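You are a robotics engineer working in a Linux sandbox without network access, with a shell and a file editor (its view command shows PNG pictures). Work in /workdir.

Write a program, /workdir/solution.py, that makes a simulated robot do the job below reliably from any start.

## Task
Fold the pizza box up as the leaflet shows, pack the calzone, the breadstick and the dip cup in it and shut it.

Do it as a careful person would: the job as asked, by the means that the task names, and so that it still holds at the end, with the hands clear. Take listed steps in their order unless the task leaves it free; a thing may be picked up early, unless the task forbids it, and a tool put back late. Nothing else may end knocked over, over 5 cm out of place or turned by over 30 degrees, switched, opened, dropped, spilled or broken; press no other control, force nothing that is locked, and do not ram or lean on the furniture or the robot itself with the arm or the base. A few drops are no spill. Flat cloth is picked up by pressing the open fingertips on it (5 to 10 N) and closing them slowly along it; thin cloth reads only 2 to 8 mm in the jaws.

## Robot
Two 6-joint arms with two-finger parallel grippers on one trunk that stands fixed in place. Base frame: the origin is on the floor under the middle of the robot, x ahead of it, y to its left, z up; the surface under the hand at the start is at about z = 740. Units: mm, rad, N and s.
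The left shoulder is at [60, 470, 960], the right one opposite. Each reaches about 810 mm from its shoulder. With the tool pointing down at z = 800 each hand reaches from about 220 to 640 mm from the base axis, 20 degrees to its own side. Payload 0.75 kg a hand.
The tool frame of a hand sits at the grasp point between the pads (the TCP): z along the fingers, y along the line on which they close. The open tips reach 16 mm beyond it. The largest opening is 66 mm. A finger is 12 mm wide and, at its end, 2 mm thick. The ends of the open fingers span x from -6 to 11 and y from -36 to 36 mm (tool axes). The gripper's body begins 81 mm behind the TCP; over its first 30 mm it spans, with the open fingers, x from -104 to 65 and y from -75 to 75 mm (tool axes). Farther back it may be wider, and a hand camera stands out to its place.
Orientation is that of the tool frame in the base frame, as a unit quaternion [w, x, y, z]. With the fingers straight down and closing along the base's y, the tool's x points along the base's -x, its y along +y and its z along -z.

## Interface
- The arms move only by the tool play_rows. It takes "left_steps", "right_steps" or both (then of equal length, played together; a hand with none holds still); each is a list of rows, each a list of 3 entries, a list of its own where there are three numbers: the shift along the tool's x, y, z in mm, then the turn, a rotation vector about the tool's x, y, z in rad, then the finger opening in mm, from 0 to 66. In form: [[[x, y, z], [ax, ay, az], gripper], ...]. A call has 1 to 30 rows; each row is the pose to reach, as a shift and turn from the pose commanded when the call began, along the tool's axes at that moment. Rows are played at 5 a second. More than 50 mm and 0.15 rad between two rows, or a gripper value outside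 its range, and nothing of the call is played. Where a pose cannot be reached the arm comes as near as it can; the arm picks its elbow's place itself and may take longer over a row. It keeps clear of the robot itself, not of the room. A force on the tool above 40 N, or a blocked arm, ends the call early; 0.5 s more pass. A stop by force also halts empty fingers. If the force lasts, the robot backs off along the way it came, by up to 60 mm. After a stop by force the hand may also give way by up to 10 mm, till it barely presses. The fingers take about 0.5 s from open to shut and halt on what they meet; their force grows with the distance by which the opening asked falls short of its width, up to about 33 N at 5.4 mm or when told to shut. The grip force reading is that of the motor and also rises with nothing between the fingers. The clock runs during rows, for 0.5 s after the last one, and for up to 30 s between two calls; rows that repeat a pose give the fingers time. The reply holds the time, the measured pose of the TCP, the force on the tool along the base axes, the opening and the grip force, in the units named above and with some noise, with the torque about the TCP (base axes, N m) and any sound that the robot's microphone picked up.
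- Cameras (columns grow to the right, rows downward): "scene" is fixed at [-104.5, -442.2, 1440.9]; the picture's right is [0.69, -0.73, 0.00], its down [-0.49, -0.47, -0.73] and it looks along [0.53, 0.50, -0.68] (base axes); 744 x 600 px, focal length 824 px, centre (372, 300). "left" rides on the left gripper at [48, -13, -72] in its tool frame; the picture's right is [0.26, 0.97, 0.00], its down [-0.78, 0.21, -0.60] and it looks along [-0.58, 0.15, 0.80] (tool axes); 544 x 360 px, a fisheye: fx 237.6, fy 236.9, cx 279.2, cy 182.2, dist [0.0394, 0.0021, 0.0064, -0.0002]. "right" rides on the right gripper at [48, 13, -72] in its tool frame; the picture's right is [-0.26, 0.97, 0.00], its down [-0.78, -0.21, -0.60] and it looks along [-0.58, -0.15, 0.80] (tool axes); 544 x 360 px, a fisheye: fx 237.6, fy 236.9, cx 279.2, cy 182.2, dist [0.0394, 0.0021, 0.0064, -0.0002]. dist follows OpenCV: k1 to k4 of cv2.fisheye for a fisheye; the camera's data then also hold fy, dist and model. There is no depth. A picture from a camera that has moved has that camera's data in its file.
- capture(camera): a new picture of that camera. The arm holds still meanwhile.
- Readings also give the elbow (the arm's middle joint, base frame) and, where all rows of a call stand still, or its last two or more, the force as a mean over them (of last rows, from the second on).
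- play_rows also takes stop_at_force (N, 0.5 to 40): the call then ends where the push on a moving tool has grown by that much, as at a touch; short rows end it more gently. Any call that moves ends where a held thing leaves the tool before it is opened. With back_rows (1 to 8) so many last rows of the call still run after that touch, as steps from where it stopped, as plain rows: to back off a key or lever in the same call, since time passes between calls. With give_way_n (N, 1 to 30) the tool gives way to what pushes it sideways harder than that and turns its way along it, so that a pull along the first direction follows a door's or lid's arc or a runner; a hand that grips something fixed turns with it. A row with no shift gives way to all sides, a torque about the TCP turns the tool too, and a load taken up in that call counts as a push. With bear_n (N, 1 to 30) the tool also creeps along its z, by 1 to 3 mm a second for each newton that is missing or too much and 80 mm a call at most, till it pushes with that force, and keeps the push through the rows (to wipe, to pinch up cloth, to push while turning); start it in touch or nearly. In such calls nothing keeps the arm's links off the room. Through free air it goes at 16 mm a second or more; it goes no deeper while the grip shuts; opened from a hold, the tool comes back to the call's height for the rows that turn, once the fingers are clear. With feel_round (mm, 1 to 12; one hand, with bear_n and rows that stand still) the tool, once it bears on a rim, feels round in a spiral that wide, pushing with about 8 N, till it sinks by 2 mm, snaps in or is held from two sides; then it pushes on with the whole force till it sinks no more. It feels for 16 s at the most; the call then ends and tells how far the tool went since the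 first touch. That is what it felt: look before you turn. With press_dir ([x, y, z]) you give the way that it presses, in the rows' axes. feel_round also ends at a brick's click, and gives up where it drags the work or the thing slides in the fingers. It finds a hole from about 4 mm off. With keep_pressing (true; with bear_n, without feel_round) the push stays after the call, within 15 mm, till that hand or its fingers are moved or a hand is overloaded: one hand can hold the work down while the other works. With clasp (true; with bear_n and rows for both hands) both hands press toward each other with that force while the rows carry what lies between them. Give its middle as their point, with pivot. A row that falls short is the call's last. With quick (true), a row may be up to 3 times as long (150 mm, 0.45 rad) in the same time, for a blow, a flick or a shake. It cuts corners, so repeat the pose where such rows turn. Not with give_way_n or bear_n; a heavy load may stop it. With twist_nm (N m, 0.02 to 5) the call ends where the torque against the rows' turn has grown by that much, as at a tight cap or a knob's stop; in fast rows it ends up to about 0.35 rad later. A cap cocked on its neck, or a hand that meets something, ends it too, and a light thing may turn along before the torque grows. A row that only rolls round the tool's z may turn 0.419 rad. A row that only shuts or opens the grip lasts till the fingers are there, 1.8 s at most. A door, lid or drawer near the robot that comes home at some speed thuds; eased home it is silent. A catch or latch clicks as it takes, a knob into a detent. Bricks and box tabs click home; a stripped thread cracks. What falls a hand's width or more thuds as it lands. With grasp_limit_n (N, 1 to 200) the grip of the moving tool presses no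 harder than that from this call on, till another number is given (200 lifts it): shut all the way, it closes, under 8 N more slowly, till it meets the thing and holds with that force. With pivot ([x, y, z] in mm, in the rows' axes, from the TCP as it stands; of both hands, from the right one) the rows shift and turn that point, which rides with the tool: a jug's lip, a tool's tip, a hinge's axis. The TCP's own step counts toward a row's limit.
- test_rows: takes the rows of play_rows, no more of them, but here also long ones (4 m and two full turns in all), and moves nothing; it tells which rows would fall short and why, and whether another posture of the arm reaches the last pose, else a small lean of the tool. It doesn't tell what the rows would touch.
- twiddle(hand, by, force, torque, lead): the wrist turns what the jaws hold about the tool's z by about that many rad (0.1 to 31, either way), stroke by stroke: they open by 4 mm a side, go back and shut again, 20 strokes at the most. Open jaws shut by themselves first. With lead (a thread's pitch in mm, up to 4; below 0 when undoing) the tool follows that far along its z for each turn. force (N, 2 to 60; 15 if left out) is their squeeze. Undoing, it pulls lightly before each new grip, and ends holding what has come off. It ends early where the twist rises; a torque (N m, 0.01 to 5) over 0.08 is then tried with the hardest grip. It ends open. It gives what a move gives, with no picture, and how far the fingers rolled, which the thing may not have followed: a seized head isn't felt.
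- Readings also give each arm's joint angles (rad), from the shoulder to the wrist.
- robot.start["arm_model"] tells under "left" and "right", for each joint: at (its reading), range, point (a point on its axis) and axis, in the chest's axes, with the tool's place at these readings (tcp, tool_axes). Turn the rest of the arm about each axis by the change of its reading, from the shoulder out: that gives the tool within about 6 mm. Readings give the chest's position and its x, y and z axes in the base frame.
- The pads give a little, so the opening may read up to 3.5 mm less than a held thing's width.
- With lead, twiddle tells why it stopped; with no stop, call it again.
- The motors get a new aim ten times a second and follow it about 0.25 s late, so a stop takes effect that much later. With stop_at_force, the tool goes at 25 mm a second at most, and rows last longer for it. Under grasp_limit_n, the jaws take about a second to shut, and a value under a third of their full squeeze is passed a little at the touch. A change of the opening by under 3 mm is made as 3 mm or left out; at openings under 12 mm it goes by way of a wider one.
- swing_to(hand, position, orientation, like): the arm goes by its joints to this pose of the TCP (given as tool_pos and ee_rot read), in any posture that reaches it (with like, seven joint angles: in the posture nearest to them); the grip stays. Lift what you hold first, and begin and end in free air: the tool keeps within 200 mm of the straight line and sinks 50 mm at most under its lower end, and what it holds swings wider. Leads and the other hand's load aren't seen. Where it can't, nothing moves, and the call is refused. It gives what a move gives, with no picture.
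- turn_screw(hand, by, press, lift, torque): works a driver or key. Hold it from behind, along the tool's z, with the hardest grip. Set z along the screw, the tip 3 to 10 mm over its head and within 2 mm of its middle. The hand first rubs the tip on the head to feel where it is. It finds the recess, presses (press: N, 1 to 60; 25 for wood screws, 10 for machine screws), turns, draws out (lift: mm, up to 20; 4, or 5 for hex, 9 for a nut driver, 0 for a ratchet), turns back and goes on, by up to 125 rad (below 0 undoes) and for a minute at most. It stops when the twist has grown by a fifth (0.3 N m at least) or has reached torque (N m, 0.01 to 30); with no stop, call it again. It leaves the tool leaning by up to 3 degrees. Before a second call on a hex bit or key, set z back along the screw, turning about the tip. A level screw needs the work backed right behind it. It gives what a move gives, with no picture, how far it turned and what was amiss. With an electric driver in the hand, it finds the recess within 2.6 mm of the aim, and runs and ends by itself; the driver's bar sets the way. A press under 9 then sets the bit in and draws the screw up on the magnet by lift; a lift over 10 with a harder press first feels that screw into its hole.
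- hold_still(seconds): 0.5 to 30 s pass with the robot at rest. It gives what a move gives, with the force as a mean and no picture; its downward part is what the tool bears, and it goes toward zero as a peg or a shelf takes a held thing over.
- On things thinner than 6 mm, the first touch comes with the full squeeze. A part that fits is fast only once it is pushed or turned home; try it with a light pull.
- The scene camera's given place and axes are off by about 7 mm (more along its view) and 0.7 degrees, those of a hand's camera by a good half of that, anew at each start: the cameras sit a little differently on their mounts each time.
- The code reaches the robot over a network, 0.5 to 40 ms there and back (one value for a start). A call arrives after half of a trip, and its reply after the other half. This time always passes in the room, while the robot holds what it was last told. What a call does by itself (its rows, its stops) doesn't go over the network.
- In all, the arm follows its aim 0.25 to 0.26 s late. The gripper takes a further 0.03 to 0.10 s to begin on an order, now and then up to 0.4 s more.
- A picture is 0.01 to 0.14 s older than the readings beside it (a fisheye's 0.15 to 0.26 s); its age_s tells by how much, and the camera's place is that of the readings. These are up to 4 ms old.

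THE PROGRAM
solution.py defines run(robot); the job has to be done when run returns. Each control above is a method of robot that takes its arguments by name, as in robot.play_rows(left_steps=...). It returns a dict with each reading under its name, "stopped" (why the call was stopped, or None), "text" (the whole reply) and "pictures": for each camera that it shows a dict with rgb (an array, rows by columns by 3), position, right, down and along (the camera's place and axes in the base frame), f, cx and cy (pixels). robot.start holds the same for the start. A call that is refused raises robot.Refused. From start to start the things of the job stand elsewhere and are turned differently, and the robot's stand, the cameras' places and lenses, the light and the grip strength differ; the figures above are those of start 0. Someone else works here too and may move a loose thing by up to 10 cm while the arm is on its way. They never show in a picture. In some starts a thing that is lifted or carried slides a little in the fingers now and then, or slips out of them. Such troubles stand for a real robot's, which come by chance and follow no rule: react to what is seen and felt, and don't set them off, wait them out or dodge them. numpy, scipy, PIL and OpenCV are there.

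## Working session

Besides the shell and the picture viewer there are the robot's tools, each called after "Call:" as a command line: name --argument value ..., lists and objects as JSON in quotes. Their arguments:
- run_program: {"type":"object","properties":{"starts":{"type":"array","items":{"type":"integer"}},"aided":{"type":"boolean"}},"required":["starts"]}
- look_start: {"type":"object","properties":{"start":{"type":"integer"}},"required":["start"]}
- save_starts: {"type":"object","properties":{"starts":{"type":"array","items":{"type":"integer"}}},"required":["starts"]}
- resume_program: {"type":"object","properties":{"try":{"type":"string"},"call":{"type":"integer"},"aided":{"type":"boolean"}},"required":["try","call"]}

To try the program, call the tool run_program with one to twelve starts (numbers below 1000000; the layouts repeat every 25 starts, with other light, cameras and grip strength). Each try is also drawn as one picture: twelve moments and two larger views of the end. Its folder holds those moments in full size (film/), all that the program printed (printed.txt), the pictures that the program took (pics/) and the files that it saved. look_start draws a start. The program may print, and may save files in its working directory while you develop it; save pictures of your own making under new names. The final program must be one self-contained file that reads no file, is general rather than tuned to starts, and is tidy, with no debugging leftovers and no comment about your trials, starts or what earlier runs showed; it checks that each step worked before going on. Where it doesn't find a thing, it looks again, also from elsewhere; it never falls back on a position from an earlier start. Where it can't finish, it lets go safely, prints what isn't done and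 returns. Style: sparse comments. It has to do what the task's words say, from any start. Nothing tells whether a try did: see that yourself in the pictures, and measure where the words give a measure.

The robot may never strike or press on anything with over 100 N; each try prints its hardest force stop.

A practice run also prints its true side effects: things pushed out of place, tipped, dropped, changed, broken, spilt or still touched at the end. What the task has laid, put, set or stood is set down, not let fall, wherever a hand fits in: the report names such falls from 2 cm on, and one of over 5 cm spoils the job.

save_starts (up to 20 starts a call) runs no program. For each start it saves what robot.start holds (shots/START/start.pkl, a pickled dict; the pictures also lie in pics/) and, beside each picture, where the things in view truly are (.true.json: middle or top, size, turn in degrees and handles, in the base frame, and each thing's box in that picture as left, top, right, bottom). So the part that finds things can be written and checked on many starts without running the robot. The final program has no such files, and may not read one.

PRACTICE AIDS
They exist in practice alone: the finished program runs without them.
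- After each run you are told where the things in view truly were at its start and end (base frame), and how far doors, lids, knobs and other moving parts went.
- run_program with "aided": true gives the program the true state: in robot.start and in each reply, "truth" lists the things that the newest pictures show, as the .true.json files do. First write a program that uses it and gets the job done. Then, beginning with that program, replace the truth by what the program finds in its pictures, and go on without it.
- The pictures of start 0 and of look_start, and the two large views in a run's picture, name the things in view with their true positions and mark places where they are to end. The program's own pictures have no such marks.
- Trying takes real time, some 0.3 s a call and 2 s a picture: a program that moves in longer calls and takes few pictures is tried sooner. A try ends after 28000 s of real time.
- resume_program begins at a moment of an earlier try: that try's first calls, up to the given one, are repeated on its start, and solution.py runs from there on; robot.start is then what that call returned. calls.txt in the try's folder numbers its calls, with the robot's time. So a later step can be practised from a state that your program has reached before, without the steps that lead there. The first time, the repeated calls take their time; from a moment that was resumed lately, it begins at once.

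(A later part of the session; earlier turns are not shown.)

Call:
resume_program --try "runs/030_start0" --call 19 --aided true

```text
start 0: the program crashed; ended at 184 s after 68 calls; force stops 1, the hardest at 41 N; side effects: none; picture: runs/048_start0/film.png
truly, at the start (base frame, mm): pizza box middle [416.0, 110.0, 741.0], turned 11.0 degrees; calzone middle [398.0, -261.0, 761.0], turned -55.0 degrees; pizza box inside top [416.0, 111.0, 743.0], turned 11.0 degrees; breadstick middle [474.0, -222.0, 760.0], turned -68.0 degrees; dip cup middle [545.0, -185.0, 762.0], turned -52.0 degrees; pizza box left side middle [306.0, 88.0, 741.0], turned to 0.0 degrees (shut 90.0, open 0.0); pizza box left front ear middle [329.0, -27.0, 741.0], turned to -0.0 degrees (shut 90.0, open 0.0); pizza box front wall middle [439.0, -5.0, 741.0], turned to -0.0 degrees (shut 90.0, open 0.0); pizza box wall top middle [445.0, -34.0, 741.0], turned to -0.0 degrees (shut 90.0, open 0.0); serving board middle [474.0, -222.0, 745.0], turned -62.0 degrees; pizza box left back ear middle [284.0, 202.0, 741.0], turned to 0.0 degrees (shut 90.0, open 0.0); pizza box inner wall middle [450.0, -62.0, 741.0], turned to 0.0 degrees (shut 90.0, open 0.0); pizza box back wall middle [394.0, 225.0, 741.0], turned to -0.0 degrees (shut 90.0, open 0.0); pizza box right side middle [526.0, 132.0, 741.0], turned to 0.0 degrees (shut 90.0, open 0.0); pizza box right front ear middle [549.0, 16.0, 741.0], turned to -0.0 degrees (shut 90.0, open 0.0); pizza box right back ear middle [503.0, 246.0, 741.0], turned to 0.0 degrees (shut 90.0, open 0.0)
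truly, at the end (base frame, mm): pizza box middle [351.0, 145.0, 742.0], turned 12.0 degrees; calzone middle [398.0, -261.0, 761.0], turned -55.0 degrees; pizza box inside top [351.0, 147.0, 743.0], turned 12.0 degrees; breadstick middle [474.0, -222.0, 760.0], turned -68.0 degrees; pizza box wall top middle [383.0, 3.0, 742.0], turned to 0.1 degrees (shut 90.0, open 0.0); pizza box front wall middle [376.0, 31.0, 742.0], turned to 0.0 degrees (shut 90.0, open 0.0); pizza box inner wall middle [389.0, -25.0, 742.0], turned to -0.0 degrees (shut 90.0, open 0.0); pizza box right back ear middle [424.0, 279.0, 766.0], turned to -20.0 degrees (shut 90.0, open 0.0); pizza box right front ear middle [479.0, 58.0, 765.0], turned to -34.5 degrees (shut 90.0, open 0.0); pizza box left front ear middle [273.0, 13.0, 766.0], turned to -33.2 degrees (shut 90.0, open 0.0); pizza box right side middle [439.0, 164.0, 767.0], turned to 83.8 degrees (shut 90.0, open 0.0); pizza box right lid wing middle [401.0, 394.0, 742.0], turned to 0.2 degrees (shut 90.0, open 0.0); pizza box left side middle [265.0, 126.0, 767.0], turned to 85.2 degrees (shut 90.0, open 0.0); pizza box back wall middle [326.0, 260.0, 742.0], turned to -0.0 degrees (shut 90.0, open 0.0); pizza box lid middle [303.0, 369.0, 741.0], turned to 0.0 degrees (shut 90.0, open 0.0); pizza box left back ear middle [263.0, 235.0, 769.0], turned to 49.8 degrees (shut 90.0, open 0.0)
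truly, parts that move: pizza box left side turns from 90 (shut) to 0 (open) degrees: 0 at the start, 0 to 158.7 on the way, 85.2 at the end; pizza box left front ear turns from 90 (shut) to 0 (open) degrees: -0 at the start, -70.5 to -0 on the way, -33.2 at the end; pizza box front wall turns from 90 (shut) to 0 (open) degrees: -0 at the start, -0 to 0.2 on the way, 0 at the end; pizza box wall top turns from 90 (shut) to 0 (open) degrees: -0 at the start, -0 to 0.2 on the way, 0.1 at the end; pizza box left back ear turns from 90 (shut) to 0 (open) degrees: 0 at the start, -70.4 to 81.5 on the way, 49.8 at the end; pizza box inner wall turns from 90 (shut) to 0 (open) degrees: 0 at the start, 0 to 0 on the way, -0 at the end; pizza box back wall turns from 90 (shut) to 0 (open) degrees: -0 at the start, -0 to 0.1 on the way, -0 at the end; pizza box right side turns from 90 (shut) to 0 (open) degrees: 0 at the start, 0 to 159.2 on the way, 83.8 at the end
9, 186, 741] 0  rs=4
sq l e [-4.  1. -1.] F [ 4.  0. 16.] w 48.6 7 [386, 187, 742] -1  
tilt l e [-1. -0.  3.] F [ 0.  4. 27.] w 47.0 13 [384, 187, 741] 0  rs=59 ls=68
sq l e [-7. -1. -0.] F [ 0.  1. 17.] w 46.4 8 [383, 187, 742] 0  rs=20
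tilt l e [-4. -2.  3.] F [-4.  5. 28.] w 43.7 13 [383, 187, 741] 0  rs=73
far side (0, 0, -1) l e [-0.  1. -1.] F [ 1.  0. -5.] w 64.0 0 [384, 188, 742] 0  bw=-0 rs=34
hold r e [-1. -1. -3.] F [ 1. -0. 23.] w 3.0 0 [384, 188, 741] 0  
near side (10, 13) [ 0.  0. -1.] l e [ 8.  6. -1.] F [-11.   6.  13.] w 0.0 0 [384, 188, 741] 0  l=-0 bw=0 lbe=-29 ls=148 lfe=-29
149 1.0 l e [ 8.  6. -1.] F [-11.   6.  13.] w 0.0 0 [384, 188, 741] 0  
160 1.3 l e [ 9.  6. -4.] F [-7.  0. 10.] w 0.8 1 [384, 188, 741] 0  lbe=-70 ls=159 lfe=-70
end l e [-1. -1. -1.] F [-1. -1. -6.] w 0.3 0 [384, 188, 741] 0  lbe=-33 ls=82 lfe=-33
far side (10, 13) [ 0.  0. -1.] l e [-6. -3. -5.] F [17. -6.  6.] w 0.3 0 [380, 189, 741] 1  rbe=-18 rs=144 rfe=-18
151 1.0 l e [-6. -3. -5.] F [17. -6.  6.] w 0.3 0 [380, 189, 741] 1  
165 1.3 l e [-7. -3. -8.] F [15. -5. 14.] w 0.3 1 [380, 189, 741] 2  rbe=-69 rs=159 rfe=-69
end l e [-0. -0. -1.] F [ 2. -1. -6.] w 0.3 0 [379, 189, 741] 2  rbe=-35 rs=84 rfe=-35
STOP row 29 (left hand): the force on the tool passed its limit at 41 N (t
near back ear (-114, 17) [ 0.  0. -1.] l e [0. 1. 0.] F [0. 2. 0.] w 0.3 0 [389, 185, 741] -1  bw=-0 lbe=81 ls=92
end l e [-0. -0.  0.] F [ 0. -1. -6.] w 0.3 0 [390, 169, 741] 2  lbe=50 rs=83 ls=86 rfe=-34
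far back ear (114, 17) [ 0.  0. -1.] l e [4. 0. 3.] F [-8.  5.  2.] w 0.3 0 [356, 144, 741] 10  rbe=-20 rs=84 ls=85
end l e [-1. -1. -1.] F [ 0.  0. -6.] w 0.3 0 [351, 145, 742] 12  
hold r e [ 7.  1. 11.] F [1. 1. 3.] w 5.4 0 [351, 145, 742] 12  l=0
Traceback (most recent call last):
  File "solution.py", line 840, in run
    g.ears()
    ~~~~~~^^
  File "solution.py", line 833, in ears
    self.sweep(L, name, 155, [(0, s * 114)], (17, 25))
    ~~~~~~~~~~^^^^^^^^^^^^^^^^^^^^^^^^^^^^^^^^^^^^^^^^
  File "solution.py", line 654, in sweep
    way = self.plan(arm, ways, steps, f"fold the {name}", [name])
  File "solution.py", line 608, in plan
    raise Stuck(f"the {arm.name} arm finds no way to {what}")
<run_path>.Stuck: the left arm finds no way to fold the near front ear
```

```bash
cd /workdir; ls; cat mk.sh; wc -l src/*
```

```text
__pycache__
a_.py
avg.py
last.sh
mk.sh
mont.py
pics
rect.py
runs
shots
solution.py
src
start0
t1.py
t2.py
t3.py
t4.py
tools.py
v
#!/bin/bash
cd /workdir; for f in "$@"; do cat src/$f.py; echo; echo; done > solution.py; python3 -m py_compile solution.py
  274 src/arm.py
   88 src/box.py
  126 src/box2.py
   47 src/dev.py
   20 src/e1.py
   16 src/e10.py
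    8 src/e11.py
   13 src/e12.py
   22 src/e13.py
    7 src/e14.py
   16 src/e15.py
   33 src/e16.py
    7 src/e17.py
   13 src/e18.py
   26 src/e19.py
   37 src/e2.py
    9 src/e20.py
   19 src/e21.py
    5 src/e22.py
    4 src/e23.py
   25 src/e3.py
   19 src/e4.py
   24 src/e5.py
   27 src/e6.py
   51 src/e7.py
   19 src/e8.py
    5 src/e9.py
  195 src/f1.py
  117 src/kin.py
  112 src/kin2.py
   76 src/motion0.py
  139 src/motion1.py
  187 src/motion2.py
  266 src/ops.py
 2052 total
```

```bash
cd /workdir; cat src/kin2.py src/arm.py
```

```text
import numpy as np
import cv2
from scipy.spatial.distance import cdist
from scipy.spatial.transform import Rotation

X, Y, Z = np.eye(3)
rad, deg = np.radians, np.degrees


def unit(v):
    v = np.asarray(v, float)
    return v / np.linalg.norm(v)


def turn(vector):
    return cv2.Rodrigues(np.asarray(vector, float))[0]


def turn_of(R):
    return Rotation.from_matrix(R).as_rotvec()


def cross(a, b):
    return np.array([a[1] * b[2] - a[2] * b[1], a[2] * b[0] - a[0] * b[2], a[0] * b[1] - a[1] * b[0]])


def pose(p=(0, 0, 0), R=None):
    T = np.eye(4)
    T[:3, 3] = p
    if R is not None:
        T[:3, :3] = R
    return T


def inv(T):
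    return pose(-T[:3, :3].T @ T[:3, 3], T[:3, :3].T)


def apply(T, points):
    return np.asarray(points, float) @ T[:3, :3].T + T[:3, 3]


def about(point, axis, angle):
    R = turn(np.asarray(axis, float) * angle)
    return pose(np.asarray(point, float) - R @ point, R)


def axes(z, y):
    z = unit(z)
    y = unit(y - z * np.dot(y, z))
    return np.column_stack([cross(y, z), y, z])


def blend(A, B, s):
    R = A[:3, :3] @ turn(s * turn_of(A[:3, :3].T @ B[:3, :3]))
    return pose(A[:3, 3] + s * (B[:3, 3] - A[:3, 3]), R)


def gap(A, B):
    return np.linalg.norm(A[:3, 3] - B[:3, 3]), np.linalg.norm(turn_of(A[:3, :3].T @ B[:3, :3]))


class Chain:
    """Kinematics of one arm, from the robot's arm model."""

    def __init__(self, model, chest):
        used = [i for i, a in enumerate(model["axis"]) if np.linalg.norm(a) > 0.5]
        self.used = used
        self.limits = np.array(model["range"])[used]
        point = np.array(model["point"])[used] + chest
        axis = np.array(model["axis"])[used]
        self.shoulder = point[1]
        self.upper = np.linalg.norm(point[2] - point[1])
        self.fore = np.linalg.norm(point[4] - point[2])
        self.hand = np.linalg.norm(np.array(model["tcp"]) + chest - point[4])
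        self.bend = np.arccos((point[2] - point[1])[2] / self.upper) - model["at"][1]
        self.sign = np.sign(axis[0][2])

    def links(self, q):
        """Elbow, wrist, tool pose and the joints' axes."""
        R0 = turn(Z * self.sign * q[0])
        elbow = self.shoulder + R0 @ turn(Y * (q[1] + self.bend)) @ Z * self.upper
        R2 = R0 @ turn(Y * (q[1] + q[2]))
        wrist = elbow + R2[:, 2] * self.fore
        R3 = R2 @ turn(Z * self.sign * q[3])
        R = R3 @ turn(Y * q[4]) @ turn(Z * self.sign * q[5])
        axis = [Z * self.sign, R0[:, 1], R0[:, 1], R2[:, 2] * self.sign, R3[:, 1], R[:, 2] * self.sign]
        return elbow, wrist, pose(wrist + R[:, 2] * self.hand, R), np.array(axis)

    def tool(self, q):
        return self.links(q)[2]

    def jacobian(self, q):
        elbow, wrist, T, axis = self.links(q)
        point = np.array([self.shoulder, self.shoulder, elbow, wrist, wrist, wrist])
        return np.vstack([np.cross(axis, T[:3, 3] - point).T, axis.T])

    def solve(self, T):
        """The elbow-up joint angles that reach T, or None."""
        d = T[:3, 3] - T[:3, 2] * self.hand - self.shoulder
        reach = np.linalg.norm(d)
        if not 150 < reach < self.upper + self.fore - 1:
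            return None
        heading = np.arctan2(d[1], d[0])
        lean = np.arccos(d[2] / reach)
        a = np.arccos((self.upper ** 2 + reach ** 2 - self.fore ** 2) / (2 * self.upper * reach))
        b = np.arccos((self.fore ** 2 + reach ** 2 - self.upper ** 2) / (2 * self.fore * reach))
        W = (turn(Z * heading) @ turn(Y * (lean + b))).T @ T[:3, :3]
        return np.array([self.sign * heading, lean - a - self.bend, a + b + self.bend,
                         self.sign * np.arctan2(W[1, 2], W[0, 2]),
                         np.arccos(np.clip(W[2, 2], -1, 1)),
                         self.sign * np.arctan2(W[2, 1], -W[2, 0])])
STIFFNESS = np.array([75, 300, 310, 58, 115, 12]) * 1000
TIP = np.array([2.5, 0, 16])
PLATFORM = (175, 833)
BODY = np.array([(0, -52, -97, 27), (0, 52, -97, 27), (0, -18, -103, 32), (0, 18, -103, 32), (-79, 0, -105, 29),
                 (-45, 0, -115, 26), (48, 0, -82, 22), (0, 0, -135, 38), (0, 0, -168, 36), (0, 0, -200, 38)], float)
KNUCKLES = np.array([14, 26, 40, 56, 74])


class Stuck(Exception):
    pass


class Step:
    """A tool pose with its opening, the force to exert at a point of the tool, and the box's shape by then."""

    def __init__(self, T, width, push=(0, 0, 0), point=TIP, box=None):
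        self.T, self.width, self.box = T, width, box
        self.push, self.point = np.array(push, float), np.array(point, float)

    def toward(self, other, s):
        point = self.point + s * (other.point - self.point)
        T = blend(self.T @ pose(self.point), other.T @ pose(other.point), s) @ pose(-point)
        return Step(T, self.width + s * (other.width - self.width), self.push + s * (other.push - self.push), point)

    def moved(self, shift=(0, 0, 0), width=None, push=(0, 0, 0)):
        return Step(pose(shift) @ self.T, self.width if width is None else width, push, self.point, self.box)


def finger(p, R, width, side=0, push=(0, 0, 0), order=None):
    """The step that puts one fingertip (or the middle between them) at p."""
    point = TIP + Y * side * width / 2
    return Step(pose(p - R @ point, R), width if order is None else order, push, point)


def tip_corner(R, direction, width):
    """The point of the fingertips that is foremost in a direction."""
    return TIP + np.clip(8 * direction @ R, -1, 1) * [6, width / 2 + 2, 0]


def corner(p, R, width, push=(0, 0, 0)):
    """The step that puts the lowest corner of the fingertips at p."""
    point = tip_corner(R, -Z, width)
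    return Step(pose(p - R @ point, R), width, push, point)


def leaning(heading, tilt, roll=0):
    """Tool axes with the wrist leaning toward a heading; the jaws are level at roll 0 and 180."""
    d = np.array([np.cos(rad(heading)), np.sin(rad(heading)), 0])
    return axes(-Z * np.cos(rad(tilt)) - d * np.sin(rad(tilt)), cross(d, Z)) @ turn(Z * rad(roll))


class Arm:
    def __init__(self, start, name):
        self.name = name
        self.chain = Chain(start["arm_model"][name], np.array(start["chest position"]))
        self.offset = np.zeros(6)
        self.low = np.maximum(self.chain.limits[:, 0], [-9, -9, 0.3, -9, 0.2, -9])
        self.high = np.minimum(self.chain.limits[:, 1], [9, 9, 9, 9, 2.1, 9])
        self.read(start)
        self.step = Step(self.at, 66)
        self.sync()

    def read(self, reply):
        w, x, y, z = reply[self.name + "_ee_rot"]
        self.joints = list(reply[self.name + "_joint angles"])
        self.q = np.array(self.joints)[self.chain.used]
        self.raw = pose(reply[self.name + "_tool_pos"], Rotation.from_quat([x, y, z, w]).as_matrix())
        self.force = np.array(reply[self.name + "_wrist_force"])
        self.width = reply[self.name + "_width"]
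        self.squeeze = reply[self.name + "_gripper_force"]

    def placed(self, offset):
        return self.chain.tool(self.q + offset) @ inv(self.chain.tool(self.q)) @ self.raw

    @property
    def at(self):
        return self.placed(self.offset)

    def sync(self):
        self.step = Step(self.at, self.width)
        self.aim = self.strain = self.q + self.offset
        self.side = np.zeros(6)
        self.command, self.anchored = self.raw, False

    def room(self, q):
        """How far the joints are from their limits."""
        return min((q - self.offset - self.low).min(), (self.high - q + self.offset).min())

    def balls(self, q, width):
        """Spheres that cover the fingers, the hand and the arm."""
        elbow, wrist, T, _ = self.chain.links(q)
        s = np.r_[KNUCKLES, KNUCKLES]
        side = np.repeat([-1, 1], len(KNUCKLES))
        fingers = np.column_stack([2.5 - 0.055 * s, side * (width / 2 + 0.2 * s), 16 - s, 4.5 + 0.19 * s])
        hand = np.vstack([fingers, BODY])
        links = [a + (b - a) * k for a, b in ((wrist, elbow), (elbow, self.chain.shoulder)) for k in np.arange(1, 7) / 6]
        return np.vstack([apply(T, hand[:, :3]), links]), np.r_[hand[:, 3], np.full(len(links), 42)]

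    def lead(self, step):
        """The pose to command so that the soft arm ends in the step, with its force."""
        q = self.chain.solve(step.T)
        if q is None or np.abs(q - self.aim).max() > 0.9:
            raise Stuck(f"the {self.name} arm cannot reach {step.T[:3, 3].round()}")
        elbow, wrist, T, axis = self.chain.links(q)
        pivot = np.array([self.chain.shoulder] * 2 + [elbow] + [wrist] * 3)
        bend = np.cross(apply(T, step.point) - pivot, step.push)
        bend = np.sum(axis * bend, 1) / STIFFNESS
        load = np.sum(axis * np.cross(wrist + 90 * T[:3, 2] - pivot, -Z), 1) / 1000
        strain = q + 0.05 * bend
        self.side = np.clip(self.side + (strain - self.strain) / 0.001, -1, 1)
        self.aim, self.step, self.strain = q, step, strain
        sag = load * [0, 0.041, 0.027, 0.11, 0.04, 0]
        rub = np.array([0.0016, 0.004 + 0.021 * abs(load[1]), 0.007, 0.0036, 0.0037, 0.0035])
        rub *= np.where(self.side * bend < 0, np.maximum(0, 1 - np.abs(bend) / rub), 1)
        return self.chain.tool(q - self.offset - sag + bend + rub * self.side)

    def line(self, goals, pace=25, angle=0.1):
        a, steps = self.step, []
        for b in goals:
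            d, t = gap(a.T, b.T)
            n = int(max(d / pace, t / angle, np.linalg.norm(b.push - a.push) / 6)) + 1
            steps += [a.toward(b, (i + 1) / n) for i in range(n)]
            a = b
        return steps


class Rig:
    """Moves both arms, clear of each other and of the room."""

    def __init__(self, robot):
        self.robot = robot
        self.left, self.right = Arm(robot.start, "left"), Arm(robot.start, "right")
        self.box = None
        self.behind = 560
        self.loose = np.empty((0, 4))
        self.heard = ""

    def other(self, arm):
        return self.right if arm is self.left else self.left

    def take(self, reply):
        self.left.read(reply)
        self.right.read(reply)

    def anchor(self, arm):
        """Make the commanded pose known again; rows are counted from it."""
        command = arm.lead(arm.step)
        x, y, z, w = Rotation.from_matrix(command[:3, :3]).as_quat()
        try:
            reply = self.robot.swing_to(hand=arm.name, position=command[:3, 3].tolist(), orientation=[w, x, y, z], like=arm.joints)
        except self.robot.Refused as e:
            print("REFUSED", str(e)[:150])
            return
        self.take(reply)
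        if reply["stopped"]:
            arm.sync()
        else:
            arm.command, arm.anchored = command, True

    def play(self, plans, **options):
        """Play steps on one or both arms; False if that was cut short."""
        rows, last = [], {arm: arm.command for arm in plans}
        for j in range(max(map(len, plans.values()))):
            steps = {arm: plan[min(j, len(plan) - 1)] for arm, plan in plans.items()}
            poses = {arm: arm.lead(step) for arm, step in steps.items()}
            n = int(max(np.max(np.array(gap(last[arm], poses[arm])) / (48, 0.145)) for arm in plans)) + 1
            rows += [{arm: (blend(last[arm], poses[arm], (i + 1) / n), steps[arm].width) for arm in plans} for i in range(n)]
            last = poses
        for i in range(0, len(rows), 30):
            part, call = rows[i:i + 30], {}
            for arm in plans:
                moves = [(inv(arm.command) @ row[arm][0], row[arm][1]) for row in part]
                call[arm.name + "_steps"] = [[D[:3, 3].tolist(), turn_of(D[:3, :3]).tolist(), float(np.clip(width, 0, 66))]
                                             for D, width in moves]
                arm.command = part[-1][arm][0]
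            reply = self.robot.play_rows(**call, **options)
            self.take(reply)
            if reply["stopped"] or any("out of reach" in key for key in reply):
                for arm in plans:
                    arm.sync()
                    self.anchor(arm)
                return False
        return True

    def go(self, arm, *goals, pace=25, angle=0.1, **options):
        return self.play({arm: arm.line(goals, pace, angle)}, **options)

    def grip(self, arm, width, rows=3, **options):
        return self.play({arm: [arm.step.moved(width=width, push=arm.step.push)] * rows}, **options)

    def clearance(self, arm, q, width, box=None, touch=(), beside=None):
        """The least room to spare around the arm, in mm; the fingers may touch the named panels."""
        centre, radius = arm.balls(q, width)
        n = 2 * len(KNUCKLES)
        x, z = centre[:, 0], centre[:, 2]
        out = np.column_stack([x - PLATFORM[0], z - PLATFORM[1]])
        platform = np.linalg.norm(np.maximum(out, 0), axis=1) + np.minimum(out.max(1), 0)
        leaflet = (self.behind + 0.75 * (z - TABLE) - x) * 0.8
        room = [(platform - radius).min() - 4, (leaflet - radius).min(), (z - radius)[n:].min() - TABLE - 8]
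        if beside is None:
            beside = self.other(arm).balls(self.other(arm).aim, self.other(arm).step.width)
        room.append((cdist(centre, beside[0]) - radius[:, None] - beside[1]).min() - 10)
        if len(self.loose):
            room.append((cdist(centre, self.loose[:, :3]) - radius[:, None] - self.loose[:, 3]).min() - 4)
        box = box or self.box
        if box is not None and len(box.raised()[0]):
            points, names = box.raised()
            apart = cdist(centre[:n + len(BODY)], points) - radius[:n + len(BODY), None]
            apart[n:] -= 5
            apart[:n, np.isin(names, touch)] = np.inf
            room.append(apart.min())
        return min(room)

    def merit(self, arm, steps, touch=(), beside=None):
        """How comfortably the arm can go through the steps; below zero it cannot."""
        merit, last = 1.0, None
        for step in steps:
            q = arm.chain.solve(step.T)
            if q is None or last is not None and np.abs(q - last).max() > 2:
                return -9
            merit, last = min(merit, (arm.room(q) - 0.03) / 0.15), q
            if merit < 0:
                return merit - 1
        for step in steps:
            merit = min(merit, self.clearance(arm, arm.chain.solve(step.T), step.width, step.box, touch, beside) / 15)
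            if merit < -1:
                break
        return merit

    def choose(self, arm, ways, steps_of, touch=(), beside=None):
        """Of (cost, way) pairs, the way with the best merit for its cost; None if none is possible."""
        best, found = -np.inf, None
        for cost, way in sorted(ways, key=lambda pair: pair[0]):
            if 1 - cost <= best:
                break
            merit = self.merit(arm, steps_of(way), touch, beside)
            if merit >= 0 and merit - cost > best:
                best, found = merit - cost, way
        return found

    def route(self, arm, goal, width):
        """Joint postures that lead to the goal through free air."""
        def between(a, b, fine=1.0):
            n = int(np.abs((b - a) / [0.045, 0.045, 0.045, 0.09, 0.09, 0.11]).max() * fine) + 1
            return [a + (b - a) * (i + 1) / n for i in range(n)]

        def free(a, b):
            return all(self.clearance(arm, q, width) >= least and arm.chain.tool(q)[2, 3] > floor for q in between(a, b, 0.8))

        start = arm.aim
        least = min(10, self.clearance(arm, start, width) - 2, self.clearance(arm, goal, width) - 2)
        floor = min(TABLE + 70, arm.chain.tool(start)[2, 3] - 4, arm.chain.tool(goal)[2, 3] - 4)
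        if free(start, goal):
            return between(start, goal)
        random = np.random.default_rng(0)
        for spread in np.linspace(0.1, 1, 150):
            lift = spread * random.normal([-0.3, -0.5, 0.1, 0, 0, 0], [0.3, 0.25, 0.25, 0.3, 0.3, 0.3])
            share = random.uniform(0, 0.5)
            a, b = (np.clip(start + (goal - start) * s + lift, arm.low + 0.15, arm.high - 0.15) for s in (share, 1 - share))
            if free(start, a) and free(b, goal) and free(a, b):
                return between(start, a) + between(a, b) + between(b, goal)
        raise Stuck(f"the {self.name} arm finds no free way")

    def travel(self, arm, goal):
        q = arm.chain.solve(goal.T)
        if q is None:
            raise Stuck(f"the {arm.name} arm cannot reach {goal.T[:3, 3].round()}")
        for _ in range(3):
            if not arm.anchored:
                self.anchor(arm)
            path = self.route(arm, q, max(goal.width, arm.step.width))
            if self.play({arm: [Step(arm.chain.tool(p), goal.width) for p in path]}) and arm.anchored:
                return
        raise Stuck(f"the {arm.name} arm is held up on its way")
```

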